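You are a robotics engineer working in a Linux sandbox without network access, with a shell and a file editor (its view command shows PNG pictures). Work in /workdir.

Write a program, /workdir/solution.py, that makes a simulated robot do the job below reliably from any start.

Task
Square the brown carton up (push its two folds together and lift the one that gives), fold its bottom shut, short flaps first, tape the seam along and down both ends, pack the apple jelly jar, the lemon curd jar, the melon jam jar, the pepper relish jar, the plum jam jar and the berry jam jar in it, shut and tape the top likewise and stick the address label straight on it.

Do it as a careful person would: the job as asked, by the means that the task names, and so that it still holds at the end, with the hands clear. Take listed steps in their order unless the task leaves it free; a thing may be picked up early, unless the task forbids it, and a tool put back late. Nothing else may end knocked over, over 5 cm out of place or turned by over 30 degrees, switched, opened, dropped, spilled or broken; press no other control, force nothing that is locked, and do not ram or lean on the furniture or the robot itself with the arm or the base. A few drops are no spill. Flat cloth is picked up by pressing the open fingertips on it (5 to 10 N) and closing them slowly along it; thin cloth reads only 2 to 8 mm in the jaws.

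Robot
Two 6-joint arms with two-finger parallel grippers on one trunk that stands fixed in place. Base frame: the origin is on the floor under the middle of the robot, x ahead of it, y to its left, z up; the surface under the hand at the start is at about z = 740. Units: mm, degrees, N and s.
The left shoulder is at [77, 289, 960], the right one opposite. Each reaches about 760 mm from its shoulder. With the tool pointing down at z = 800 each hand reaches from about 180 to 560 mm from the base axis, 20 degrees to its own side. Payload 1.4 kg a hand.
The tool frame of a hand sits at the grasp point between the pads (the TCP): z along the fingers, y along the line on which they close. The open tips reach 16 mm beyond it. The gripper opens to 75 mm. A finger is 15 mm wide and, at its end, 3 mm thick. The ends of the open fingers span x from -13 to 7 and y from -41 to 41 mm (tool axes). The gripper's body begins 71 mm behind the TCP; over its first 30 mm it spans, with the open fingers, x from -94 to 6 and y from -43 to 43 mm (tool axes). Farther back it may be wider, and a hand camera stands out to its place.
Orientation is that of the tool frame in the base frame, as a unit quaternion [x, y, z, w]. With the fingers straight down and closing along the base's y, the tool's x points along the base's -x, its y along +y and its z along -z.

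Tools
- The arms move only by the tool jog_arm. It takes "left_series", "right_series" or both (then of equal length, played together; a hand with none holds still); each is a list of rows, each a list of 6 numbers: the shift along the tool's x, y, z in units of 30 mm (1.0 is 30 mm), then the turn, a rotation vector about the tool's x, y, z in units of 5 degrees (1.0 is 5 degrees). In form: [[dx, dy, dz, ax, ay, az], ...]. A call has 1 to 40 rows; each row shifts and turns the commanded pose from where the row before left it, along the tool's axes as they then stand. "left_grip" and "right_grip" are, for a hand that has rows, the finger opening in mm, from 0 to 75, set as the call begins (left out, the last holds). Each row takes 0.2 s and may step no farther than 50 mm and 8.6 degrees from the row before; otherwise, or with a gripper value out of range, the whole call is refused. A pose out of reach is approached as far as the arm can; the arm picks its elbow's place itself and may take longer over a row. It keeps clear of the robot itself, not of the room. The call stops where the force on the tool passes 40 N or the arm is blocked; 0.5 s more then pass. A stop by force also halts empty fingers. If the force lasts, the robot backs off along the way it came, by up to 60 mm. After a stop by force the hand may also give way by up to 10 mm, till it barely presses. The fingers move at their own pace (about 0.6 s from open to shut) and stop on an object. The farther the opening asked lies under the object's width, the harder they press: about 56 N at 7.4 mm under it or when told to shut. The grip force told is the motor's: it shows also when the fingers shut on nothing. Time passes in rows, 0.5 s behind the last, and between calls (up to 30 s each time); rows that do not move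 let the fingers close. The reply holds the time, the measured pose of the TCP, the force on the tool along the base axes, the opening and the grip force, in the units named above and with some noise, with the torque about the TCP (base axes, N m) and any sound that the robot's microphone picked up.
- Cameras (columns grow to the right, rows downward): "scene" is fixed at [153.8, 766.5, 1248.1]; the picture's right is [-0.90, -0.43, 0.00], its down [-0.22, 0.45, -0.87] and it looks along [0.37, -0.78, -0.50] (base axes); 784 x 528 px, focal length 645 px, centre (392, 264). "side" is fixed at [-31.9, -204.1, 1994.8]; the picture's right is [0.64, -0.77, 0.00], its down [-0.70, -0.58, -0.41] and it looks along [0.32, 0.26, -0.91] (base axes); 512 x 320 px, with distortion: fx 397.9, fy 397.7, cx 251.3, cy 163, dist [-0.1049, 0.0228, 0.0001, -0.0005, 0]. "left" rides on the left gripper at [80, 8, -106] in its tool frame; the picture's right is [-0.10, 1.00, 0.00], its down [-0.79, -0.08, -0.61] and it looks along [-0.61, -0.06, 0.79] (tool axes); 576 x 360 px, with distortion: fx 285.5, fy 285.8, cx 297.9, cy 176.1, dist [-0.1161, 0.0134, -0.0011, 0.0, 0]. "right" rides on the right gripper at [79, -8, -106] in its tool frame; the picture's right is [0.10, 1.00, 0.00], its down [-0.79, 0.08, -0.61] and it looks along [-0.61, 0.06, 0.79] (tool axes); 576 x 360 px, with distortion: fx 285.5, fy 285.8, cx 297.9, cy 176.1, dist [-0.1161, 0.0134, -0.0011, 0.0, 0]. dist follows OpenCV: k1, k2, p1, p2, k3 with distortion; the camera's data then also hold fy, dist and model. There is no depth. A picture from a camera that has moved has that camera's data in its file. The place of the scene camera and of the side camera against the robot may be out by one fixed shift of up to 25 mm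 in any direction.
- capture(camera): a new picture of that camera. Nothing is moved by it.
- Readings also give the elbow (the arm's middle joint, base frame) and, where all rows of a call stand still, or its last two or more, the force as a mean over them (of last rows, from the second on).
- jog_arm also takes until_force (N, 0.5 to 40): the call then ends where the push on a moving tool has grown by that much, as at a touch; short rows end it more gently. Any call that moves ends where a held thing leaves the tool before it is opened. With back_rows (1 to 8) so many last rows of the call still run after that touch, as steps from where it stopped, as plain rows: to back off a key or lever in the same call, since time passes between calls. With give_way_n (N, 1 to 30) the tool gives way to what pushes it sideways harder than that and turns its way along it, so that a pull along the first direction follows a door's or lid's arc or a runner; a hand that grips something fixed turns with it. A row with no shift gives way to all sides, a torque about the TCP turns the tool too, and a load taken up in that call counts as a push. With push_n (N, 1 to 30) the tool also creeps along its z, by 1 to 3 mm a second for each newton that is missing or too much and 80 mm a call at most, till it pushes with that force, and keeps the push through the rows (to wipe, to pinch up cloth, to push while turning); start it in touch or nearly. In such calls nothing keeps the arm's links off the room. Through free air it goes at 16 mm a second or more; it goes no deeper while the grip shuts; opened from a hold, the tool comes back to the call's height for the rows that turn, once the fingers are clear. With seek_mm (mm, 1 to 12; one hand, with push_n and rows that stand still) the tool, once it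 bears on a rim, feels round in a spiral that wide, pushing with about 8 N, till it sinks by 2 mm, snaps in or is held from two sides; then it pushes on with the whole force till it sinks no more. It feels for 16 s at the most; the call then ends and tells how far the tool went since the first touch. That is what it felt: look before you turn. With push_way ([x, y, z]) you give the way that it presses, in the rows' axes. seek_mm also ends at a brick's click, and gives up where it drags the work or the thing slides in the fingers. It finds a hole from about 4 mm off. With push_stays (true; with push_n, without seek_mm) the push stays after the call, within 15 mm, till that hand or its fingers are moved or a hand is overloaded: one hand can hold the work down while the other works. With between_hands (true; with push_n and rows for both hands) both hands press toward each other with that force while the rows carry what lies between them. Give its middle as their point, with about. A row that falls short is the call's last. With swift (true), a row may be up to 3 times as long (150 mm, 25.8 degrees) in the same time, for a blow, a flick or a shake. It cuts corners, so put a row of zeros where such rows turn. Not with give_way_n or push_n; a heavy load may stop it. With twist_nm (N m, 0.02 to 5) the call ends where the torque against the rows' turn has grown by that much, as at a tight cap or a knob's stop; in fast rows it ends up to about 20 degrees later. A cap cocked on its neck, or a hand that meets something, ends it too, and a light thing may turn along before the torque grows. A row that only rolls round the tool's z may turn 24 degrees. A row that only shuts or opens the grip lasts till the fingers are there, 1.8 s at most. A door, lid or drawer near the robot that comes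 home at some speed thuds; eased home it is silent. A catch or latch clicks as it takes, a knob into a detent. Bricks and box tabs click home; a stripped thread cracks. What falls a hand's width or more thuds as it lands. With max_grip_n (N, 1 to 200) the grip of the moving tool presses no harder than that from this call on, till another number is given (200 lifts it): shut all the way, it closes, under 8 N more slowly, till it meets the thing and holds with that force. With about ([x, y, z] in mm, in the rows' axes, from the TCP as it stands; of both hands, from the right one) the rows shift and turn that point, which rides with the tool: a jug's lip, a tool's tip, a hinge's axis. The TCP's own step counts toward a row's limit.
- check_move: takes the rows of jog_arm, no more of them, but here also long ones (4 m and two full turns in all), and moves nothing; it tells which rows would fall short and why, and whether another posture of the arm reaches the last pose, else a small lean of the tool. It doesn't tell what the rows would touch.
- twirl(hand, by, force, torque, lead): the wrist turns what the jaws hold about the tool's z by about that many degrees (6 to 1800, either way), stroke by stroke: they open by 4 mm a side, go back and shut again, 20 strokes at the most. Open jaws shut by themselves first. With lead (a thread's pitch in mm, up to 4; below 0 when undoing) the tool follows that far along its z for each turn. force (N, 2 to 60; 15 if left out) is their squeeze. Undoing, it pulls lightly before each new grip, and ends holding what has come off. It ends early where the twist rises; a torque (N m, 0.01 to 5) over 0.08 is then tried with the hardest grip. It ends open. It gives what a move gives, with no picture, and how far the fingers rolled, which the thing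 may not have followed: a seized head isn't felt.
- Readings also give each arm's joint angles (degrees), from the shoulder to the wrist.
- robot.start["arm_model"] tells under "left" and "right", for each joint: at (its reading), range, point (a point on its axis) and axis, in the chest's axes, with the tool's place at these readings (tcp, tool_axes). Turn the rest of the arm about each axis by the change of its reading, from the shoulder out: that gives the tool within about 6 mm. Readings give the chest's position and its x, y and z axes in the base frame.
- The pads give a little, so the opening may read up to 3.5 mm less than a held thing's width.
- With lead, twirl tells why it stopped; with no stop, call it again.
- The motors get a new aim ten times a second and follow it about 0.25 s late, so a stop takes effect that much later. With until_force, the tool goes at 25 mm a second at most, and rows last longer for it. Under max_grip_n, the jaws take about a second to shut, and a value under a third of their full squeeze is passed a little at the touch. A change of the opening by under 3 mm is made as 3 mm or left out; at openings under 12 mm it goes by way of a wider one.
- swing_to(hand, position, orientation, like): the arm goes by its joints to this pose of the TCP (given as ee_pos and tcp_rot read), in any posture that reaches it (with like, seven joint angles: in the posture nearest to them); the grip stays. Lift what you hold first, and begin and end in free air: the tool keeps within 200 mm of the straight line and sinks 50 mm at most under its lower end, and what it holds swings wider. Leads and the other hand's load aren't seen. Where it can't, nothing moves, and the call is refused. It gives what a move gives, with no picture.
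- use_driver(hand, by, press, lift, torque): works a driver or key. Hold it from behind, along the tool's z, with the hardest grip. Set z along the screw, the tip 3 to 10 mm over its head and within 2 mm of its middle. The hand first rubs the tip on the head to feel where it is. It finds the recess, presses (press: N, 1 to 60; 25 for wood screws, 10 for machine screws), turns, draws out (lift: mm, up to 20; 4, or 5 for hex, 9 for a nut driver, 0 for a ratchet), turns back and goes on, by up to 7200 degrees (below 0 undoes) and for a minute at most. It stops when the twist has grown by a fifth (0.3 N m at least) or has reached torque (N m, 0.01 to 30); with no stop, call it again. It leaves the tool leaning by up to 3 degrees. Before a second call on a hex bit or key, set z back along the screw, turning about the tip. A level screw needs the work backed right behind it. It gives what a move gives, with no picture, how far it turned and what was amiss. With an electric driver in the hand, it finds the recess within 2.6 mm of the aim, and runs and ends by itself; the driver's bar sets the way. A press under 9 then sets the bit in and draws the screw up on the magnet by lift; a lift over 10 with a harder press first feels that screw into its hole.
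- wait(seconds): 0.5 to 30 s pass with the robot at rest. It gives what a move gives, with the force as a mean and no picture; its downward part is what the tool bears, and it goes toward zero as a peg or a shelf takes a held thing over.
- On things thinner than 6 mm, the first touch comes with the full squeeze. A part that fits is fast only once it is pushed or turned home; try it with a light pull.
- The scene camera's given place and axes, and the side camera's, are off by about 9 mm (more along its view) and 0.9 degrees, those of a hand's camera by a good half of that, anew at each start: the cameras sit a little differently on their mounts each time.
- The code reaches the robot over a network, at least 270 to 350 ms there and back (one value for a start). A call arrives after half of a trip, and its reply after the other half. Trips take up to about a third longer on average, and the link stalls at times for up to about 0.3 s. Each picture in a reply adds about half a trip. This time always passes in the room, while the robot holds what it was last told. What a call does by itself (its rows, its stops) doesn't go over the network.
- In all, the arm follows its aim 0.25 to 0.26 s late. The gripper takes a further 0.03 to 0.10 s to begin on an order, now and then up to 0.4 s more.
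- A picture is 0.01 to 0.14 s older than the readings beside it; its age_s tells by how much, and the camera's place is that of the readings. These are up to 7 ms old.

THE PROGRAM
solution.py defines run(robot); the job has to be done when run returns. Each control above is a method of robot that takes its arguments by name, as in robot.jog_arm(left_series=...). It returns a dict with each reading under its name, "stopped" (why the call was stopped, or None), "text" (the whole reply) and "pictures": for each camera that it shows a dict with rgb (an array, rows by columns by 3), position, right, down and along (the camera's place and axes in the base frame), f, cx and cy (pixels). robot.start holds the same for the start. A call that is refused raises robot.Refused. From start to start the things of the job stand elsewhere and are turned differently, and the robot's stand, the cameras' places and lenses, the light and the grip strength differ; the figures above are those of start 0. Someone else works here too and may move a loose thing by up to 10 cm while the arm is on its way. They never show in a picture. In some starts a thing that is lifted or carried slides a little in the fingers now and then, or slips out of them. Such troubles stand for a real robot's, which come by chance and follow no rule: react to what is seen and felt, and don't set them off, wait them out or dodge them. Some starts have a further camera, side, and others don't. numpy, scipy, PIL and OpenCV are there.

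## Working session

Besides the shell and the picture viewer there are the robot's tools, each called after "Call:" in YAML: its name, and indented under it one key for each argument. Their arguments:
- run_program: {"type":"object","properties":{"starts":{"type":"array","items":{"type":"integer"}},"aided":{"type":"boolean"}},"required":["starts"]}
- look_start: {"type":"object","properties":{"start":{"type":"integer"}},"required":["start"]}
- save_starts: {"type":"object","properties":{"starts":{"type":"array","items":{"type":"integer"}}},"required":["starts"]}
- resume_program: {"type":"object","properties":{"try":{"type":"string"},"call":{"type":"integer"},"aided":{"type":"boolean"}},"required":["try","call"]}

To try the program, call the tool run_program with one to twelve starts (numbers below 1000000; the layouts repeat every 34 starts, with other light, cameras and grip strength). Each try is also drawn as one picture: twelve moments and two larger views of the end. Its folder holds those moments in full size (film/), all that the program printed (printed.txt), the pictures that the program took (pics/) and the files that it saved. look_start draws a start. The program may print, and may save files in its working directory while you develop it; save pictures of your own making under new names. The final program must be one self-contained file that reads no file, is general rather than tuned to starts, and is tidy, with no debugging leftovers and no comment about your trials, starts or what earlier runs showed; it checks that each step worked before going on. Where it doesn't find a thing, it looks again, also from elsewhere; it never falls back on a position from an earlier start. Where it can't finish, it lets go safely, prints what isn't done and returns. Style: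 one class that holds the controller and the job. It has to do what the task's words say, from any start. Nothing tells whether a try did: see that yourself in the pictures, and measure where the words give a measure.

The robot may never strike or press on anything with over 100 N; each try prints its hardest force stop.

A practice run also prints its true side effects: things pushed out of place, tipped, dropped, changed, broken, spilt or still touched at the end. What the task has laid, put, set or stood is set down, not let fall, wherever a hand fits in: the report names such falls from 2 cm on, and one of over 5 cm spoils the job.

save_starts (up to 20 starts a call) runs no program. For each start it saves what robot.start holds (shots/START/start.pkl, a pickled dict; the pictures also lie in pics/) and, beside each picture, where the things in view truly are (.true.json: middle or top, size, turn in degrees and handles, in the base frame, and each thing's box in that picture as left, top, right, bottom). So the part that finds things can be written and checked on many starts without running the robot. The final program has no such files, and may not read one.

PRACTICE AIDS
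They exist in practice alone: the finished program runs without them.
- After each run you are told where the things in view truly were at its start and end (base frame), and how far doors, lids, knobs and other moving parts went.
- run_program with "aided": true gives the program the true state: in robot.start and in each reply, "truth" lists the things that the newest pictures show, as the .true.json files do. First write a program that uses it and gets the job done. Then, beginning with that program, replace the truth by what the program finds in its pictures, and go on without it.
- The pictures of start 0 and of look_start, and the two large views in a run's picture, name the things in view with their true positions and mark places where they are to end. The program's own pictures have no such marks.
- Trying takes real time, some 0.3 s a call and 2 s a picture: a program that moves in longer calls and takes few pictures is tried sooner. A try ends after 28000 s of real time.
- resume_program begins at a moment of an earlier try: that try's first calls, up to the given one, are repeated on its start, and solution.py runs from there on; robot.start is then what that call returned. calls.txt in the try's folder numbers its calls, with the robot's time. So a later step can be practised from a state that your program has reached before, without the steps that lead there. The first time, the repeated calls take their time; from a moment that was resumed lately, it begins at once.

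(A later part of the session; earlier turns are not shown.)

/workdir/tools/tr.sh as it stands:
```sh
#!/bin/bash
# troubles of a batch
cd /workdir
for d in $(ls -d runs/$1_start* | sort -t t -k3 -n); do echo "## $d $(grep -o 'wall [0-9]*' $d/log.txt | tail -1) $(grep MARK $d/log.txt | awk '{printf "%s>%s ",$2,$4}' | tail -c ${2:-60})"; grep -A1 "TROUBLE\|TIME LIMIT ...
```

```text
start 9: the program ran to its end; ended at 553 s after 235 calls; force stops 0; side effects: none; picture: runs/126_start9/film.png
truly, at the start (base frame, mm): brown carton middle [474.0, 281.0, 742.0], turned -88.0 degrees; apple jelly jar middle [761.0, 94.0, 761.0], turned 24.0 degrees; brown carton inside top [430.0, 280.0, 818.0], turned -88.0 degrees; lemon curd jar middle [412.0, -126.0, 761.0], turned -149.0 degrees; melon jam jar middle [499.0, -52.0, 761.0], turned -175.0 degrees; pepper relish jar middle [639.0, -183.0, 761.0], turned -137.0 degrees; plum jam jar middle [592.0, -25.0, 761.0], turned -124.0 degrees; berry jam jar middle [374.0, -40.0, 761.0], turned -108.0 degrees; address label middle [733.0, -96.0, 815.0], turned -88.0 degrees; brown carton back bottom flap middle [390.0, 128.0, 751.0], turned to 0.0 degrees (shut 90.0, open 0.0); brown carton right bottom flap middle [395.0, 98.0, 744.0], turned to -0.0 degrees (shut 90.0, open 0.0); brown carton back wall middle [479.0, 131.0, 751.0], turned to 178.0 degrees (shut 90.0, open 0.0); brown carton front bottom flap middle [385.0, 278.0, 742.0], turned to 0.0 degrees (shut 90.0, open 0.0); brown carton left bottom flap middle [388.0, 308.0, 748.0], turned to 0.0 degrees (shut 90.0, open 0.0); brown carton left wall middle [473.0, 311.0, 748.0], turned to 2.0 degrees (shut 90.0, open 0.0); brown carton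 back top flap middle [568.0, 134.0, 751.0], turned to 0.0 degrees (shut 90.0, open 0.0)
truly, at the end (base frame, mm): brown carton middle [387.0, 289.0, 742.0], turned -78.0 degrees; apple jelly jar middle [771.0, 92.0, 761.0], turned 15.0 degrees; brown carton inside top [343.0, 280.0, 818.0], turned -78.0 degrees; lemon curd jar middle [386.0, -665.0, 761.0], turned -140.0 degrees; melon jam jar middle [380.0, -582.0, 761.0], turned 114.0 degrees; pepper relish jar middle [471.0, -418.0, 761.0], turned 152.0 degrees; plum jam jar middle [388.0, -497.0, 761.0], turned 135.0 degrees; berry jam jar middle [471.0, -497.0, 761.0], turned -89.0 degrees; address label middle [733.0, -96.0, 815.0], turned -88.0 degrees; brown carton left wall middle [381.0, 318.0, 748.0], turned to 2.0 degrees (shut 90.0, open 0.0); brown carton left bottom flap middle [298.0, 301.0, 748.0], turned to 0.0 degrees (shut 90.0, open 0.0); brown carton front bottom flap middle [300.0, 270.0, 742.0], turned to 0.0 degrees (shut 90.0, open 0.0); brown carton left top flap middle [464.0, 336.0, 748.0], turned to 0.0 degrees (shut 90.0, open 0.0); brown carton front top flap middle [474.0, 307.0, 742.0], turned to 0.0 degrees (shut 90.0, open 0.0); brown carton back wall middle [418.0, 142.0, 751.0], turned to 178.0 degrees (shut 90.0, open 0.0); brown carton back bottom flap middle [331.0, 124.0, 751.0], turned to 0.0 degrees (shut 90.0, open 0.0)
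truly, parts that move: brown carton back bottom flap turns from 90 (shut) to 0 (open) degrees: 0 at the start, 0 to 0 on the way, 0 at the end; brown carton right bottom flap turns from 90 (shut) to 0 (open) degrees: -0 at the start, -0 to -0 on the way, -0 at the end; brown carton back wall turns from 90 (shut) to 0 (open) degrees: 178 at the start, 178 to 178 on the way, 178 at the end; brown carton front bottom flap turns from 90 (shut) to 0 (open) degrees: 0 at the start, 0 to 0 on the way, 0 at the end; brown carton left bottom flap turns from 90 (shut) to 0 (open) degrees: 0 at the start, 0 to 0 on the way, 0 at the end; brown carton left wall turns from 90 (shut) to 0 (open) degrees: 2 at the start, 2 to 2 on the way, 2 at the end; brown carton back top flap turns from 90 (shut) to 0 (open) degrees: 0 at the start, 0 to 0.5 on the way, 0.5 at the end; brown carton left top flap turns from 90 (shut) to 0 (open) degrees: 0 at the start, 0 to 0 on the way, 0 at the end
Stopped: the left hand missed the apple jelly. Not done: move the jars aside; square the carton up; stand the carton up; lay the tape gun ready; fold the bottom's right flap; fold the bottom's left flap; fold the bottom's long flaps; tack the bottom; tape the bottom; tip the carton over; set the carton upright; pack the jars; fold the top's right flap; fold the top's left flap; fold the top's long flaps; tack the top; tape the top; put the tape gun back; make room for the label; stick the label on; draw the hands back.

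start 11: the program ran to its end; ended at 2347 s after 879 calls; force stops 0; side effects: none; picture: runs/126_start11/film.png
truly, at the start (base frame, mm): apple jelly jar middle [259.0, -185.0, 761.0], turned -93.0 degrees; brown carton inside top [331.0, 153.0, 818.0], turned -97.0 degrees; lemon curd jar middle [225.0, -277.0, 761.0], turned 136.0 degrees; melon jam jar middle [343.0, -172.0, 761.0], turned -81.0 degrees; pepper relish jar middle [414.0, -270.0, 761.0], turned -149.0 degrees; plum jam jar middle [479.0, -151.0, 761.0], turned -56.0 degrees; berry jam jar middle [582.0, 12.0, 761.0], turned 27.0 degrees; address label middle [591.0, -245.0, 815.0], turned -90.0 degrees; brown carton back bottom flap middle [269.0, 10.0, 751.0], turned to 0.0 degrees (shut 90.0, open 0.0); brown carton back wall middle [357.0, -1.0, 751.0], turned to 178.0 degrees (shut 90.0, open 0.0); brown carton front bottom flap middle [287.0, 159.0, 742.0], turned to 0.0 degrees (shut 90.0, open 0.0); brown carton left bottom flap middle [295.0, 188.0, 748.0], turned to 0.0 degrees (shut 90.0, open 0.0); brown carton left wall middle [379.0, 178.0, 748.0], turned to 2.0 degrees (shut 90.0, open 0.0); brown carton right bottom flap middle [269.0, -20.0, 744.0], turned to -0.0 degrees (shut 90.0, open 0.0); brown carton right wall middle [353.0, -31.0, 744.0], turned to 2.0 degrees (shut 90.0, open 0.0); brown carton back top flap middle [445.0, -12.0, 751.0], turned to 0.0 degrees (shut 90.0, open 0.0)
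truly, at the end (base frame, mm): brown carton middle [497.0, 46.0, 792.0], turned -90.0 degrees; apple jelly jar middle [457.0, 108.0, 769.0], turned 78.0 degrees; brown carton inside top [420.0, 46.0, 748.0], turned -90.0 degrees; lemon curd jar middle [387.0, 117.0, 769.0], turned -137.0 degrees; melon jam jar middle [393.0, -33.0, 769.0], turned 119.0 degrees; pepper relish jar middle [470.0, -31.0, 769.0], turned 90.0 degrees; plum jam jar middle [392.0, 42.0, 765.0], turned -144.0 degrees; berry jam jar middle [464.0, 42.0, 765.0], turned 102.0 degrees; address label middle [447.0, 49.0, 846.0], turned 2.0 degrees; red tape gun middle [406.0, 353.0, 769.0], turned 5.0 degrees; brown carton left top flap middle [422.0, 112.0, 839.0], turned to 89.8 degrees (shut 90.0, open 0.0); brown carton left wall middle [420.0, 150.0, 792.0], turned to 87.4 degrees (shut 90.0, open 0.0); brown carton right wall middle [420.0, -64.0, 792.0], turned to 87.4 degrees (shut 90.0, open 0.0); brown carton right top flap middle [419.0, -26.0, 839.0], turned to 89.8 degrees (shut 90.0, open 0.0); brown carton back top flap middle [382.0, 40.0, 843.0], turned to 89.9 degrees (shut 90.0, open 0.0); label feeder middle [617.0, -245.0, 777.0], turned -90.0 degrees
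truly, parts that move: brown carton back bottom flap turns from 90 (shut) to 0 (open) degrees: 0 at the start, -9.6 to 90.3 on the way, 90 at the end; brown carton back wall turns from 90 (shut) to 0 (open) degrees: 178 at the start, 78 to 178 on the way, 92.6 at the end; brown carton front bottom flap turns from 90 (shut) to 0 (open) degrees: 0 at the start, -2.1 to 90.3 on the way, 90 at the end; brown carton left bottom flap turns from 90 (shut) to 0 (open) degrees: 0 at the start, 0 to 133.6 on the way, 89.7 at the end; brown carton left wall turns from 90 (shut) to 0 (open) degrees: 2 at the start, 2 to 102 on the way, 87.4 at the end; brown carton right bottom flap turns from 90 (shut) to 0 (open) degrees: -0 at the start, -0 to 125.5 on the way, 89.7 at the end; brown carton right wall turns from 90 (shut) to 0 (open) degrees: 2 at the start, 2 to 102 on the way, 87.4 at the end; brown carton back top flap turns from 90 (shut) to 0 (open) degrees: 0 at the start, -1.2 to 90.4 on the way, 89.9 at the end

start 13: the program ran to its end; ended at 2254 s after 852 calls; force stops 0; side effects: berry jam jar was let fall 2 cm into its place; picture: runs/126_start13/film.png
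truly, at the start (base frame, mm): brown carton middle [505.0, 239.0, 742.0], turned -126.0 degrees; apple jelly jar middle [523.0, -91.0, 761.0], turned -99.0 degrees; brown carton inside top [469.0, 266.0, 818.0], turned -126.0 degrees; lemon curd jar middle [316.0, -167.0, 761.0], turned 134.0 degrees; melon jam jar middle [368.0, -53.0, 761.0], turned -84.0 degrees; pepper relish jar middle [404.0, -157.0, 761.0], turned -46.0 degrees; plum jam jar middle [694.0, 64.0, 761.0], turned -57.0 degrees; berry jam jar middle [485.0, -170.0, 761.0], turned -86.0 degrees; address label middle [637.0, -102.0, 815.0], turned -64.0 degrees; brown carton back bottom flap middle [345.0, 170.0, 751.0], turned to 0.0 degrees (shut 90.0, open 0.0); brown carton right bottom flap middle [330.0, 144.0, 744.0], turned to -0.0 degrees (shut 90.0, open 0.0); brown carton back wall middle [417.0, 118.0, 751.0], turned to 178.0 degrees (shut 90.0, open 0.0); brown carton right wall middle [399.0, 93.0, 744.0], turned to 2.0 degrees (shut 90.0, open 0.0); brown carton front bottom flap middle [433.0, 292.0, 742.0], turned to 0.0 degrees (shut 90.0, open 0.0); brown carton left bottom flap middle [454.0, 314.0, 748.0], turned to 0.0 degrees (shut 90.0, open 0.0); brown carton back top flap middle [489.0, 66.0, 751.0], turned to 0.0 degrees (shut 90.0, open 0.0)
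truly, at the end (base frame, mm): brown carton middle [513.0, 57.0, 792.0], turned -89.0 degrees; apple jelly jar middle [407.0, 54.0, 765.0], turned -22.0 degrees; lemon curd jar middle [397.0, 113.0, 769.0], turned -23.0 degrees; melon jam jar middle [408.0, -24.0, 769.0], turned 25.0 degrees; pepper relish jar middle [472.0, 115.0, 769.0], turned -142.0 degrees; plum jam jar middle [480.0, 54.0, 765.0], turned 54.0 degrees; berry jam jar middle [481.0, -23.0, 769.0], turned -34.0 degrees; address label middle [466.0, 53.0, 846.0], turned 2.0 degrees; brown carton left top flap middle [437.0, 121.0, 839.0], turned to 89.8 degrees (shut 90.0, open 0.0); brown carton left wall middle [435.0, 160.0, 792.0], turned to 87.4 degrees (shut 90.0, open 0.0); brown carton right wall middle [438.0, -54.0, 792.0], turned to 87.4 degrees (shut 90.0, open 0.0); brown carton back top flap middle [398.0, 49.0, 843.0], turned to 89.9 degrees (shut 90.0, open 0.0); red tape gun middle [549.0, 447.0, 769.0], turned 4.0 degrees; brown carton right top flap middle [436.0, -16.0, 839.0], turned to 89.8 degrees (shut 90.0, open 0.0); brown carton front top flap middle [475.0, 56.0, 843.0], turned to 90.1 degrees (shut 90.0, open 0.0); brown carton left bottom flap middle [437.0, 121.0, 745.0], turned to 89.7 degrees (shut 90.0, open 0.0)
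truly, parts that move: brown carton back bottom flap turns from 90 (shut) to 0 (open) degrees: 0 at the start, -13.8 to 90.2 on the way, 90 at the end; brown carton right bottom flap turns from 90 (shut) to 0 (open) degrees: -0 at the start, -0.3 to 124.7 on the way, 89.7 at the end; brown carton back wall turns from 90 (shut) to 0 (open) degrees: 178 at the start, 79.1 to 178 on the way, 92.6 at the end; brown carton right wall turns from 90 (shut) to 0 (open) degrees: 2 at the start, 2 to 89.3 on the way, 87.4 at the end; brown carton front bottom flap turns from 90 (shut) to 0 (open) degrees: 0 at the start, -2.3 to 90.3 on the way, 90 at the end; brown carton left bottom flap turns from 90 (shut) to 0 (open) degrees: 0 at the start, 0 to 137.7 on the way, 89.7 at the end; brown carton back top flap turns from 90 (shut) to 0 (open) degrees: 0 at the start, -0.6 to 90.4 on the way, 89.9 at the end; brown carton right top flap turns from 90 (shut) to 0 (open) degrees: -0 at the start, -2.1 to 129.8 on the way, 89.8 at the end

start 14: the program ran to its end; ended at 2261 s after 859 calls; force stops 0; side effects: none; picture: runs/126_start14/film.png
truly, at the start (base frame, mm): apple jelly jar middle [362.0, -87.0, 761.0], turned -83.0 degrees; brown carton inside top [368.0, 224.0, 818.0], turned -66.0 degrees; lemon curd jar middle [404.0, -214.0, 761.0], turned -111.0 degrees; melon jam jar middle [506.0, -49.0, 761.0], turned -79.0 degrees; pepper relish jar middle [565.0, -132.0, 761.0], turned 32.0 degrees; plum jam jar middle [671.0, 26.0, 761.0], turned 173.0 degrees; berry jam jar middle [544.0, -216.0, 761.0], turned 103.0 degrees; address label middle [666.0, -154.0, 815.0], turned -72.0 degrees; brown carton back bottom flap middle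 [388.0, 69.0, 751.0], turned to 0.0 degrees (shut 90.0, open 0.0); brown carton front bottom flap middle [327.0, 206.0, 742.0], turned to 0.0 degrees (shut 90.0, open 0.0); brown carton left bottom flap middle [318.0, 236.0, 748.0], turned to 0.0 degrees (shut 90.0, open 0.0); brown carton right bottom flap middle [403.0, 43.0, 744.0], turned to -0.0 degrees (shut 90.0, open 0.0); brown carton back wall middle [469.0, 105.0, 751.0], turned to 178.0 degrees (shut 90.0, open 0.0); brown carton left wall middle [396.0, 270.0, 748.0], turned to 2.0 degrees (shut 90.0, open 0.0); brown carton right wall middle [481.0, 77.0, 744.0], turned to 2.0 degrees (shut 90.0, open 0.0); brown carton back top flap middle [550.0, 141.0, 751.0], turned to 0.0 degrees (shut 90.0, open 0.0)
truly, at the end (base frame, mm): brown carton middle [479.0, 80.0, 792.0], turned -91.0 degrees; apple jelly jar middle [435.0, 152.0, 769.0], turned 171.0 degrees; brown carton inside top [402.0, 81.0, 748.0], turned -91.0 degrees; lemon curd jar middle [366.0, 137.0, 769.0], turned -15.0 degrees; melon jam jar middle [449.0, 9.0, 769.0], turned 41.0 degrees; pepper relish jar middle [373.0, 80.0, 765.0], turned 155.0 degrees; plum jam jar middle [450.0, 79.0, 765.0], turned -97.0 degrees; berry jam jar middle [368.0, 14.0, 769.0], turned 176.0 degrees; address label middle [434.0, 81.0, 845.0], turned 0.0 degrees; brown carton left top flap middle [405.0, 146.0, 839.0], turned to 89.8 degrees (shut 90.0, open 0.0); brown carton left wall middle [404.0, 185.0, 792.0], turned to 87.4 degrees (shut 90.0, open 0.0); brown carton back top flap middle [364.0, 75.0, 843.0], turned to 89.8 degrees (shut 90.0, open 0.0); brown carton left bottom flap middle [405.0, 146.0, 745.0], turned to 89.7 degrees (shut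 90.0, open 0.0); brown carton front top flap middle [441.0, 80.0, 843.0], turned to 90.1 degrees (shut 90.0, open 0.0); brown carton back wall middle [326.0, 76.0, 792.0], turned to 92.6 degrees (shut 90.0, open 0.0); brown carton back bottom flap middle [364.0, 75.0, 742.0], turned to 90.0 degrees (shut 90.0, open 0.0)
truly, parts that move: brown carton back bottom flap turns from 90 (shut) to 0 (open) degrees: 0 at the start, -9.5 to 90.3 on the way, 90 at the end; brown carton front bottom flap turns from 90 (shut) to 0 (open) degrees: 0 at the start, -1 to 90.3 on the way, 90 at the end; brown carton left bottom flap turns from 90 (shut) to 0 (open) degrees: 0 at the start, 0 to 134.5 on the way, 89.7 at the end; brown carton right bottom flap turns from 90 (shut) to 0 (open) degrees: -0 at the start, -0 to 124.8 on the way, 89.7 at the end; brown carton back wall turns from 90 (shut) to 0 (open) degrees: 178 at the start, 78.5 to 178 on the way, 92.6 at the end; brown carton left wall turns from 90 (shut) to 0 (open) degrees: 2 at the start, 2 to 101.5 on the way, 87.4 at the end; brown carton right wall turns from 90 (shut) to 0 (open) degrees: 2 at the start, 2 to 101.5 on the way, 87.4 at the end; brown carton back top flap turns from 90 (shut) to 0 (open) degrees: 0 at the start, -0.5 to 90.3 on the way, 89.8 at the end

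start 15: the program ran to its end; ended at 2258 s after 876 calls; force stops 0; side effects: none; picture: runs/126_start15/film.png
truly, at the start (base frame, mm): brown carton middle [499.0, 122.0, 742.0], turned -69.0 degrees; apple jelly jar middle [355.0, -206.0, 761.0], turned 47.0 degrees; brown carton inside top [457.0, 106.0, 818.0], turned -69.0 degrees; lemon curd jar middle [336.0, -303.0, 761.0], turned 95.0 degrees; melon jam jar middle [505.0, -176.0, 761.0], turned -66.0 degrees; pepper relish jar middle [430.0, -321.0, 761.0], turned 117.0 degrees; plum jam jar middle [686.0, -121.0, 761.0], turned 120.0 degrees; berry jam jar middle [528.0, -265.0, 761.0], turned -63.0 degrees; address label middle [674.0, -254.0, 815.0], turned -76.0 degrees; brown carton front bottom flap middle [416.0, 90.0, 742.0], turned to 0.0 degrees (shut 90.0, open 0.0); brown carton left bottom flap middle [409.0, 120.0, 748.0], turned to 0.0 degrees (shut 90.0, open 0.0); brown carton back bottom flap middle [468.0, -50.0, 751.0], turned to 0.0 degrees (shut 90.0, open 0.0); brown carton right bottom flap middle [483.0, -77.0, 744.0], turned to -0.0 degrees (shut 90.0, open 0.0); brown carton left wall middle [488.0, 150.0, 748.0], turned to 2.0 degrees (shut 90.0, open 0.0); brown carton back wall middle [552.0, -19.0, 751.0], turned to 178.0 degrees (shut 90.0, open 0.0); brown carton left top flap middle [568.0, 180.0, 748.0], turned to 0.0 degrees (shut 90.0, open 0.0)
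truly, at the end (base frame, mm): brown carton middle [508.0, 65.0, 792.0], turned -89.0 degrees; apple jelly jar middle [464.0, 124.0, 769.0], turned 103.0 degrees; brown carton inside top [432.0, 64.0, 748.0], turned -89.0 degrees; lemon curd jar middle [395.0, 123.0, 769.0], turned -52.0 degrees; melon jam jar middle [473.0, -9.0, 769.0], turned -126.0 degrees; pepper relish jar middle [402.0, -12.0, 769.0], turned -167.0 degrees; plum jam jar middle [476.0, 68.0, 765.0], turned -103.0 degrees; berry jam jar middle [401.0, 61.0, 765.0], turned 53.0 degrees; address label middle [458.0, 62.0, 846.0], turned 3.0 degrees; brown carton left wall middle [430.0, 167.0, 792.0], turned to 87.4 degrees (shut 90.0, open 0.0); brown carton left top flap middle [432.0, 129.0, 839.0], turned to 89.8 degrees (shut 90.0, open 0.0); red tape gun middle [502.0, 338.0, 769.0], turned 2.0 degrees; brown carton back top flap middle [393.0, 56.0, 843.0], turned to 89.9 degrees (shut 90.0, open 0.0); brown carton left bottom flap middle [432.0, 129.0, 745.0], turned to 89.7 degrees (shut 90.0, open 0.0); brown carton front top flap middle [470.0, 64.0, 843.0], turned to 90.1 degrees (shut 90.0, open 0.0); brown carton back wall middle [355.0, 56.0, 792.0], turned to 92.6 degrees (shut 90.0, open 0.0)
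truly, parts that move: brown carton front bottom flap turns from 90 (shut) to 0 (open) degrees: 0 at the start, -1.9 to 90.3 on the way, 90 at the end; brown carton left bottom flap turns from 90 (shut) to 0 (open) degrees: 0 at the start, 0 to 138.1 on the way, 89.7 at the end; brown carton back bottom flap turns from 90 (shut) to 0 (open) degrees: 0 at the start, -8.9 to 90.3 on the way, 90 at the end; brown carton right bottom flap turns from 90 (shut) to 0 (open) degrees: -0 at the start, -1.9 to 123.5 on the way, 89.7 at the end; brown carton left wall turns from 90 (shut) to 0 (open) degrees: 2 at the start, 2 to 102.2 on the way, 87.4 at the end; brown carton back wall turns from 90 (shut) to 0 (open) degrees: 178 at the start, 77.8 to 178 on the way, 92.6 at the end; brown carton left top flap turns from 90 (shut) to 0 (open) degrees: 0 at the start, -1.6 to 129 on the way, 89.8 at the end; brown carton front top flap turns from 90 (shut) to 0 (open) degrees: 0 at the start, -1.3 to 90.3 on the way, 90.1 at the end

start 16: the program ran to its end; ended at 2238 s after 855 calls; force stops 0; side effects: none; picture: runs/126_start16/film.png
truly, at the start (base frame, mm): apple jelly jar middle [298.0, -89.0, 761.0], turned 149.0 degrees; brown carton inside top [434.0, 244.0, 818.0], turned -93.0 degrees; lemon curd jar middle [266.0, 18.0, 761.0], turned 91.0 degrees; melon jam jar middle [460.0, -77.0, 761.0], turned -60.0 degrees; pepper relish jar middle [490.0, -206.0, 761.0], turned -59.0 degrees; plum jam jar middle [628.0, 36.0, 761.0], turned 65.0 degrees; berry jam jar middle [272.0, -233.0, 761.0], turned -92.0 degrees; address label middle [627.0, -169.0, 815.0], turned -89.0 degrees; brown carton back bottom flap middle [382.0,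 96.0, 751.0], turned to 0.0 degrees (shut 90.0, open 0.0); brown carton right bottom flap middle [384.0, 66.0, 744.0], turned to -0.0 degrees (shut 90.0, open 0.0); brown carton front bottom flap middle [390.0, 246.0, 742.0], turned to 0.0 degrees (shut 90.0, open 0.0); brown carton left bottom flap middle [395.0, 276.0, 748.0], turned to 0.0 degrees (shut 90.0, open 0.0); brown carton back wall middle [470.0, 91.0, 751.0], turned to 178.0 degrees (shut 90.0, open 0.0); brown carton right wall middle [469.0, 61.0, 744.0], turned to 2.0 degrees (shut 90.0, open 0.0); brown carton left wall middle [480.0, 271.0, 748.0], turned to 2.0 degrees (shut 90.0, open 0.0); brown carton back top flap middle [559.0, 87.0, 751.0], turned to 0.0 degrees (shut 90.0, open 0.0)
truly, at the end (base frame, mm): brown carton middle [510.0, 72.0, 792.0], turned -90.0 degrees; apple jelly jar middle [468.0, 139.0, 769.0], turned 124.0 degrees; lemon curd jar middle [435.0, 8.0, 773.0], turned 89.0 degrees; melon jam jar middle [403.0, 77.0, 767.0], turned -6.0 degrees; pepper relish jar middle [481.0, 13.0, 769.0], turned 124.0 degrees; plum jam jar middle [478.0, 76.0, 765.0], turned 152.0 degrees; berry jam jar middle [398.0, 139.0, 769.0], turned 18.0 degrees; address label middle [460.0, 71.0, 846.0], turned 2.0 degrees; brown carton left top flap middle [435.0, 138.0, 839.0], turned to 89.8 degrees (shut 90.0, open 0.0); brown carton left wall middle [434.0, 176.0, 792.0], turned to 87.4 degrees (shut 90.0, open 0.0); brown carton back top flap middle [395.0, 66.0, 843.0], turned to 90.0 degrees (shut 90.0, open 0.0); red tape gun middle [506.0, 447.0, 769.0], turned 7.0 degrees; brown carton left bottom flap middle [435.0, 138.0, 745.0], turned to 89.7 degrees (shut 90.0, open 0.0);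 brown carton back wall middle [357.0, 66.0, 792.0], turned to 92.6 degrees (shut 90.0, open 0.0); brown carton front top flap middle [472.0, 72.0, 843.0], turned to 90.1 degrees (shut 90.0, open 0.0); brown carton back bottom flap middle [395.0, 66.0, 742.0], turned to 90.0 degrees (shut 90.0, open 0.0)
truly, parts that move: brown carton back bottom flap turns from 90 (shut) to 0 (open) degrees: 0 at the start, -9.8 to 90.3 on the way, 90 at the end; brown carton right bottom flap turns from 90 (shut) to 0 (open) degrees: -0 at the start, -0 to 126 on the way, 89.7 at the end; brown carton front bottom flap turns from 90 (shut) to 0 (open) degrees: 0 at the start, -1.2 to 90.3 on the way, 90 at the end; brown carton left bottom flap turns from 90 (shut) to 0 (open) degrees: 0 at the start, 0 to 136.9 on the way, 89.7 at the end; brown carton back wall turns from 90 (shut) to 0 (open) degrees: 178 at the start, 77.8 to 178 on the way, 92.6 at the end; brown carton right wall turns from 90 (shut) to 0 (open) degrees: 2 at the start, 2 to 102.2 on the way, 87.4 at the end; brown carton left wall turns from 90 (shut) to 0 (open) degrees: 2 at the start, 2 to 102.2 on the way, 87.4 at the end; brown carton back top flap turns from 90 (shut) to 0 (open) degrees: 0 at the start, -0.9 to 90.4 on the way, 90 at the end

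start 19: the program ran to its end; ended at 1350 s after 508 calls; force stops 0; side effects: none; picture: runs/126_start19/film.png
truly, at the start (base frame, mm): brown carton middle [470.0, 197.0, 742.0], turned 13.0 degrees; apple jelly jar middle [542.0, -150.0, 761.0], turned -168.0 degrees; brown carton inside top [481.0, 153.0, 818.0], turned 13.0 degrees; lemon curd jar middle [485.0, -62.0, 761.0], turned -92.0 degrees; melon jam jar middle [408.0, 4.0, 761.0], turned -99.0 degrees; pepper relish jar middle [370.0, -166.0, 761.0], turned -4.0 degrees; plum jam jar middle [640.0, 2.0, 761.0], turned -162.0 degrees; berry jam jar middle [324.0, -4.0, 761.0], turned 95.0 degrees; address label middle [665.0, -152.0, 815.0], turned -90.0 degrees; brown carton left bottom flap middle [461.0, 107.0, 748.0], turned to 0.0 degrees (shut 90.0, open 0.0); brown carton left wall middle [441.0, 190.0, 748.0], turned to 2.0 degrees (shut 90.0, open 0.0); brown carton front bottom flap middle [491.0, 110.0, 742.0], turned to 0.0 degrees (shut 90.0, open 0.0); brown carton left top flap middle [422.0, 272.0, 748.0], turned to 0.0 degrees (shut 90.0, open 0.0); brown carton front top flap middle [450.0, 283.0, 742.0], turned to 0.0 degrees (shut 90.0, open 0.0); brown carton back bottom flap middle [637.0, 145.0, 751.0], turned to 0.0 degrees (shut 90.0, open 0.0); brown carton back wall middle [616.0, 231.0, 751.0], turned to 178.0 degrees (shut 90.0, open 0.0)
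truly, at the end (base frame, mm): brown carton middle [341.0, -60.0, 866.0], turned -91.0 degrees; apple jelly jar middle [335.0, -497.0, 761.0], turned -149.0 degrees; brown carton inside top [418.0, -61.0, 911.0], turned -91.0 degrees; lemon curd jar middle [416.0, -421.0, 761.0], turned 178.0 degrees; melon jam jar middle [328.0, -592.0, 761.0], turned 162.0 degrees; pepper relish jar middle [430.0, -646.0, 761.0], turned -98.0 degrees; plum jam jar middle [335.0, -420.0, 761.0], turned 137.0 degrees; berry jam jar middle [418.0, -502.0, 761.0], turned 153.0 degrees; address label middle [665.0, -152.0, 815.0], turned -90.0 degrees; brown carton right wall middle [417.0, -171.0, 866.0], turned to 87.4 degrees (shut 90.0, open 0.0); brown carton right bottom flap middle [419.0, -133.0, 913.0], turned to 90.0 degrees (shut 90.0, open 0.0); brown carton right top flap middle [416.0, -171.0, 782.0], turned to 0.6 degrees (shut 90.0, open 0.0); brown carton front bottom flap middle [379.0, -61.0, 917.0], turned to 90.3 degrees (shut 90.0, open 0.0); brown carton back bottom flap middle [457.0, -68.0, 917.0], turned to 89.8 degrees (shut 90.0, open 0.0); brown carton back wall middle [495.0, -69.0, 866.0], turned to 92.6 degrees (shut 90.0, open 0.0); brown carton front top flap middle [340.0, -60.0, 778.0], turned to -1.4 degrees (shut 90.0, open 0.0)
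truly, parts that move: brown carton left bottom flap turns from 90 (shut) to 0 (open) degrees: 0 at the start, 0 to 134.9 on the way, 90 at the end; brown carton left wall turns from 90 (shut) to 0 (open) degrees: 2 at the start, 2 to 102.3 on the way, 87.4 at the end; brown carton front bottom flap turns from 90 (shut) to 0 (open) degrees: 0 at the start, -0.5 to 90.3 on the way, 90.3 at the end; brown carton left top flap turns from 90 (shut) to 0 (open) degrees: 0 at the start, -0.7 to 0.4 on the way, -0.5 at the end; brown carton front top flap turns from 90 (shut) to 0 (open) degrees: 0 at the start, -1.4 to 1.4 on the way, -1.4 at the end; brown carton back bottom flap turns from 90 (shut) to 0 (open) degrees: 0 at the start, -9.3 to 90.3 on the way, 89.8 at the end; brown carton back wall turns from 90 (shut) to 0 (open) degrees: 178 at the start, 77.7 to 178 on the way, 92.6 at the end; brown carton back top flap turns from 90 (shut) to 0 (open) degrees: 0 at the start, 0 to 2.4 on the way, 2.4 at the end
Stopped: the right hand cannot reach its place. Not done: tip the carton over; set the carton upright; pack the jars; fold the top's right flap; fold the top's left flap; fold the top's long flaps; tack the top; tape the top; put the tape gun back; make room for the label; stick the label on; draw the hands back.

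start 22: the program ran to its end; ended at 2161 s after 807 calls; force stops 0; side effects: pepper relish jar was let fall 2 cm into its place; picture: runs/126_start22/film.png
truly, at the start (base frame, mm): brown carton middle [430.0, 230.0, 742.0], turned -90.0 degrees; apple jelly jar middle [315.0, -85.0, 761.0], turned -99.0 degrees; brown carton inside top [385.0, 230.0, 818.0], turned -90.0 degrees; lemon curd jar middle [506.0, -85.0, 761.0], turned 92.0 degrees; melon jam jar middle [316.0, -232.0, 761.0], turned 84.0 degrees; pepper relish jar middle [478.0, -168.0, 761.0], turned 172.0 degrees; plum jam jar middle [604.0, 31.0, 761.0], turned -94.0 degrees; berry jam jar middle [388.0, -63.0, 761.0], turned 174.0 degrees; address label middle [600.0, -160.0, 815.0], turned -90.0 degrees; brown carton back bottom flap middle [341.0, 80.0, 751.0], turned to 0.0 degrees (shut 90.0, open 0.0); brown carton front bottom flap middle [341.0, 230.0, 742.0], turned to 0.0 degrees (shut 90.0, open 0.0); brown carton back wall middle [430.0, 80.0, 751.0], turned to 178.0 degrees (shut 90.0, open 0.0); brown carton left bottom flap middle [345.0, 260.0, 748.0], turned to 0.0 degrees (shut 90.0, open 0.0); brown carton right wall middle [430.0, 50.0, 744.0], turned to 2.0 degrees (shut 90.0, open 0.0); brown carton left wall middle [430.0, 260.0, 748.0], turned to 2.0 degrees (shut 90.0, open 0.0); brown carton back top flap middle [519.0, 80.0, 751.0], turned to 0.0 degrees (shut 90.0, open 0.0)
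truly, at the end (base frame, mm): brown carton middle [504.0, 71.0, 792.0], turned -88.0 degrees; apple jelly jar middle [459.0, 134.0, 769.0], turned 109.0 degrees; lemon curd jar middle [394.0, 69.0, 765.0], turned -146.0 degrees; melon jam jar middle [387.0, 128.0, 769.0], turned -158.0 degrees; pepper relish jar middle [478.0, -4.0, 769.0], turned -172.0 degrees; plum jam jar middle [465.0, 73.0, 765.0], turned 37.0 degrees; berry jam jar middle [402.0, -12.0, 769.0], turned 150.0 degrees; address label middle [460.0, 67.0, 845.0], turned 1.0 degrees; brown carton right wall middle [430.0, -41.0, 792.0], turned to 87.4 degrees (shut 90.0, open 0.0); brown carton right top flap middle [427.0, -3.0, 839.0], turned to 89.8 degrees (shut 90.0, open 0.0); brown carton left top flap middle [427.0, 134.0, 839.0], turned to 89.8 degrees (shut 90.0, open 0.0); label feeder middle [626.0, -160.0, 777.0], turned -90.0 degrees; brown carton left wall middle [424.0, 172.0, 792.0], turned to 87.4 degrees (shut 90.0, open 0.0); red tape gun middle [448.0, 450.0, 769.0], turned 5.0 degrees; brown carton back top flap middle [388.0, 61.0, 843.0], turned to 89.9 degrees (shut 90.0, open 0.0); brown carton front top flap middle [465.0, 70.0, 843.0], turned to 90.1 degrees (shut 90.0, open 0.0)
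truly, parts that move: brown carton back bottom flap turns from 90 (shut) to 0 (open) degrees: 0 at the start, -9.1 to 90.3 on the way, 90 at the end; brown carton front bottom flap turns from 90 (shut) to 0 (open) degrees: 0 at the start, -1.2 to 90.3 on the way, 90 at the end; brown carton back wall turns from 90 (shut) to 0 (open) degrees: 178 at the start, 78.3 to 178 on the way, 92.6 at the end; brown carton left bottom flap turns from 90 (shut) to 0 (open) degrees: 0 at the start, 0 to 136.8 on the way, 89.7 at the end; brown carton right wall turns from 90 (shut) to 0 (open) degrees: 2 at the start, 2 to 101.7 on the way, 87.4 at the end; brown carton left wall turns from 90 (shut) to 0 (open) degrees: 2 at the start, 2 to 101.7 on the way, 87.4 at the end; brown carton back top flap turns from 90 (shut) to 0 (open) degrees: 0 at the start, -0.2 to 90.4 on the way, 89.9 at the end; brown carton left top flap turns from 90 (shut) to 0 (open) degrees: 0 at the start, -2.3 to 129 on the way, 89.8 at the end

start 23: the program ran to its end; ended at 2226 s after 823 calls; force stops 0; side effects: none; picture: runs/126_start23/film.png
truly, at the start (base frame, mm): brown carton middle [470.0, 207.0, 742.0], turned -81.0 degrees; apple jelly jar middle [314.0, -82.0, 761.0], turned -128.0 degrees; brown carton inside top [426.0, 200.0, 818.0], turned -81.0 degrees; lemon curd jar middle [284.0, -173.0, 761.0], turned 31.0 degrees; melon jam jar middle [397.0, -85.0, 761.0], turned -81.0 degrees; pepper relish jar middle [266.0, 100.0, 761.0], turned -178.0 degrees; plum jam jar middle [396.0, -183.0, 761.0], turned -80.0 degrees; berry jam jar middle [519.0, -74.0, 761.0], turned 129.0 degrees; address label middle [646.0, -161.0, 815.0], turned -89.0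 degrees; brown carton front bottom flap middle [382.0, 193.0, 742.0], turned to 0.0 degrees (shut 90.0, open 0.0); brown carton left bottom flap middle [381.0, 224.0, 748.0], turned to 0.0 degrees (shut 90.0, open 0.0); brown carton back bottom flap middle [405.0, 45.0, 751.0], turned to 0.0 degrees (shut 90.0, open 0.0); brown carton left wall middle [465.0, 237.0, 748.0], turned to 2.0 degrees (shut 90.0, open 0.0); brown carton back wall middle [493.0, 59.0, 751.0], turned to 178.0 degrees (shut 90.0, open 0.0); brown carton left top flap middle [549.0, 250.0, 748.0], turned to 0.0 degrees (shut 90.0, open 0.0); brown carton front top flap middle [558.0, 221.0, 742.0], turned to 0.0 degrees (shut 90.0, open 0.0)
truly, at the end (base frame, mm): brown carton middle [485.0, 74.0, 792.0], turned -89.0 degrees; apple jelly jar middle [440.0, 138.0, 769.0], turned 81.0 degrees; lemon curd jar middle [368.0, 130.0, 769.0], turned 16.0 degrees; melon jam jar middle [450.0, 4.0, 769.0], turned -59.0 degrees; pepper relish jar middle [379.0, 71.0, 765.0], turned -13.0 degrees; berry jam jar middle [458.0, 78.0, 765.0], turned 150.0 degrees; address label middle [439.0, 71.0, 846.0], turned 4.0 degrees; brown carton right wall middle [410.0, -37.0, 792.0], turned to 87.4 degrees (shut 90.0, open 0.0); brown carton right top flap middle [408.0, 1.0, 839.0], turned to 89.8 degrees (shut 90.0, open 0.0); brown carton left top flap middle [409.0, 139.0, 839.0], turned to 89.8 degrees (shut 90.0, open 0.0); brown carton left wall middle [407.0, 177.0, 792.0], turned to 87.4 degrees (shut 90.0, open 0.0); red tape gun middle [439.0, 437.0, 769.0], turned 6.0 degrees; brown carton back top flap middle [370.0, 66.0, 843.0], turned to 89.9 degrees (shut 90.0, open 0.0)
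truly, parts that move: brown carton front bottom flap turns from 90 (shut) to 0 (open) degrees: 0 at the start, -2.3 to 90.3 on the way, 90 at the end; brown carton left bottom flap turns from 90 (shut) to 0 (open) degrees: 0 at the start, 0 to 132.9 on the way, 89.7 at the end; brown carton back bottom flap turns from 90 (shut) to 0 (open) degrees: 0 at the start, -9.4 to 90.3 on the way, 90 at the end; brown carton left wall turns from 90 (shut) to 0 (open) degrees: 2 at the start, 2 to 101.9 on the way, 87.4 at the end; brown carton back wall turns from 90 (shut) to 0 (open) degrees: 178 at the start, 78.1 to 178 on the way, 92.6 at the end; brown carton left top flap turns from 90 (shut) to 0 (open) degrees: 0 at the start, -2.2 to 129 on the way, 89.8 at the end; brown carton front top flap turns from 90 (shut) to 0 (open) degrees: 0 at the start, -0.9 to 90.3 on the way, 90.1 at the end; brown carton back top flap turns from 90 (shut) to 0 (open) degrees: 0 at the start, -0.4 to 90.4 on the way, 89.9 at the end
```

```bash
cd /workdir; tools/tr.sh 126 | cut -c1-220 | head -120
```

```text
## runs/126_start3 wall 661 1>78 2>219 3>267 
 88 move the jars aside stopped in row 5 (right hand): the held thing left the tool; the commanded pose is now the measured one	 at [clear_table:1654, travel:1217, play:1085]
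 276 stand the carton up the right hand cannot reach its place	 at [stand_up:1863, travel:1206, require:984]
 289 stand the carton up the right hand cannot reach its place	 at [stand_up:1863, travel:1206, require:984]
 302 stand the carton up the right hand cannot reach its place	 at [stand_up:1863, travel:1206, require:984]
 315 stand the carton up the right hand cannot reach its place	 at [stand_up:1863, travel:1206, require:984]
## runs/126_start6 wall 2941 617 15>639 16>679 17>699 18>736 19>761 20>772 21>810 22>814 
## runs/126_start8 wall 3004 644 15>665 16>703 17>721 18>759 19>784 20>795 21>829 22>833 
 459 pack the jars stopped in row 5 (right hand): the held thing left the tool; the commanded pose is now the measured one	 at [pack:1670, travel:1217, play:1085]
## runs/126_start9 wall 274 1>78 
 167 move the jars aside the left hand missed the apple jelly	 at [clear_table:1653, pick_jar:1611, take:1527, require:984]
 185 move the jars aside the left hand missed the apple jelly	 at [clear_table:1653, pick_jar:1611, take:1527, require:984]
 204 move the jars aside the left hand missed the apple jelly	 at [clear_table:1653, pick_jar:1611, take:1527, require:984]
 226 move the jars aside the left hand missed the apple jelly	 at [clear_table:1653, pick_jar:1611, take:1527, require:984]
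## runs/126_start11 wall 3013 695 15>714 16>752 17>770 18>806 19>827 20>838 21>875 22>879 
## runs/126_start13 wall 3070 673 15>693 16>727 17>746 18>784 19>805 20>816 21>848 22>852 
 643 fold the tops right flap a short flap does not go down	 at [<lambda>:2201, fold_short_flap:1912, require:984]
## runs/126_start14 wall 3069 667 15>688 16>726 17>746 18>784 19>807 20>818 21>855 22>859 
## runs/126_start15 wall 3018 696 15>718 16>751 17>769 18>803 19>825 20>836 21>872 22>876 
 86 move the jars aside stopped in row 4 (right hand): the held thing left the tool; the commanded pose is now the measured one	 at [clear_table:1653, pick_jar:1612, go:1121, move:1099, play
 152 move the jars aside stopped in row 5 (right hand): the held thing left the tool; the commanded pose is now the measured one	 at [clear_table:1654, travel:1217, play:1085]
 490 pack the jars stopped in row 6 (right hand): the held thing left the tool; the commanded pose is now the measured one	 at [pack:1670, travel:1217, play:1085]
 635 pack the jars stopped in row 6 (right hand): the held thing left the tool; the commanded pose is now the measured one	 at [pack:1670, travel:1217, play:1085]
## runs/126_start16 wall 3078 654 15>677 16>715 17>733 18>769 19>792 20>817 21>851 22>855 
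 133 move the jars aside the right hand missed the pepper relish	 at [clear_table:1653, pick_jar:1611, take:1527, require:984]
 456 pack the jars stopped in row 4 (right hand): the held thing left the tool; the commanded pose is now the measured one	 at [pack:1668, pick_jar:1612, go:1121, move:1099, play:1085]
## runs/126_start19 wall 1382 1>77 2>186 3>243 4>265 5>289 6>310 7>332 8>372 9>394 10>433 
 454 tip the carton over the right hand cannot reach its place	 at [tip_over:2137, quarter_turn:2129, travel:1206, require:984]
 469 tip the carton over the right hand cannot reach its place	 at [tip_over:2137, quarter_turn:2129, travel:1206, require:984]
 484 tip the carton over the right hand cannot reach its place	 at [tip_over:2137, quarter_turn:2129, travel:1206, require:984]
 499 tip the carton over the right hand cannot reach its place	 at [tip_over:2137, quarter_turn:2129, travel:1206, require:984]
## runs/126_start22 wall 2937 622 15>643 16>677 17>695 18>731 19>753 20>764 21>803 22>807 
## runs/126_start23 wall 3022 643 15>663 16>699 17>715 18>752 19>774 20>785 21>819 22>823 
 467 pack the jars stopped in row 5 (right hand): the held thing left the tool; the commanded pose is now the measured one	 at [pack:1670, travel:1217, play:1085]
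```

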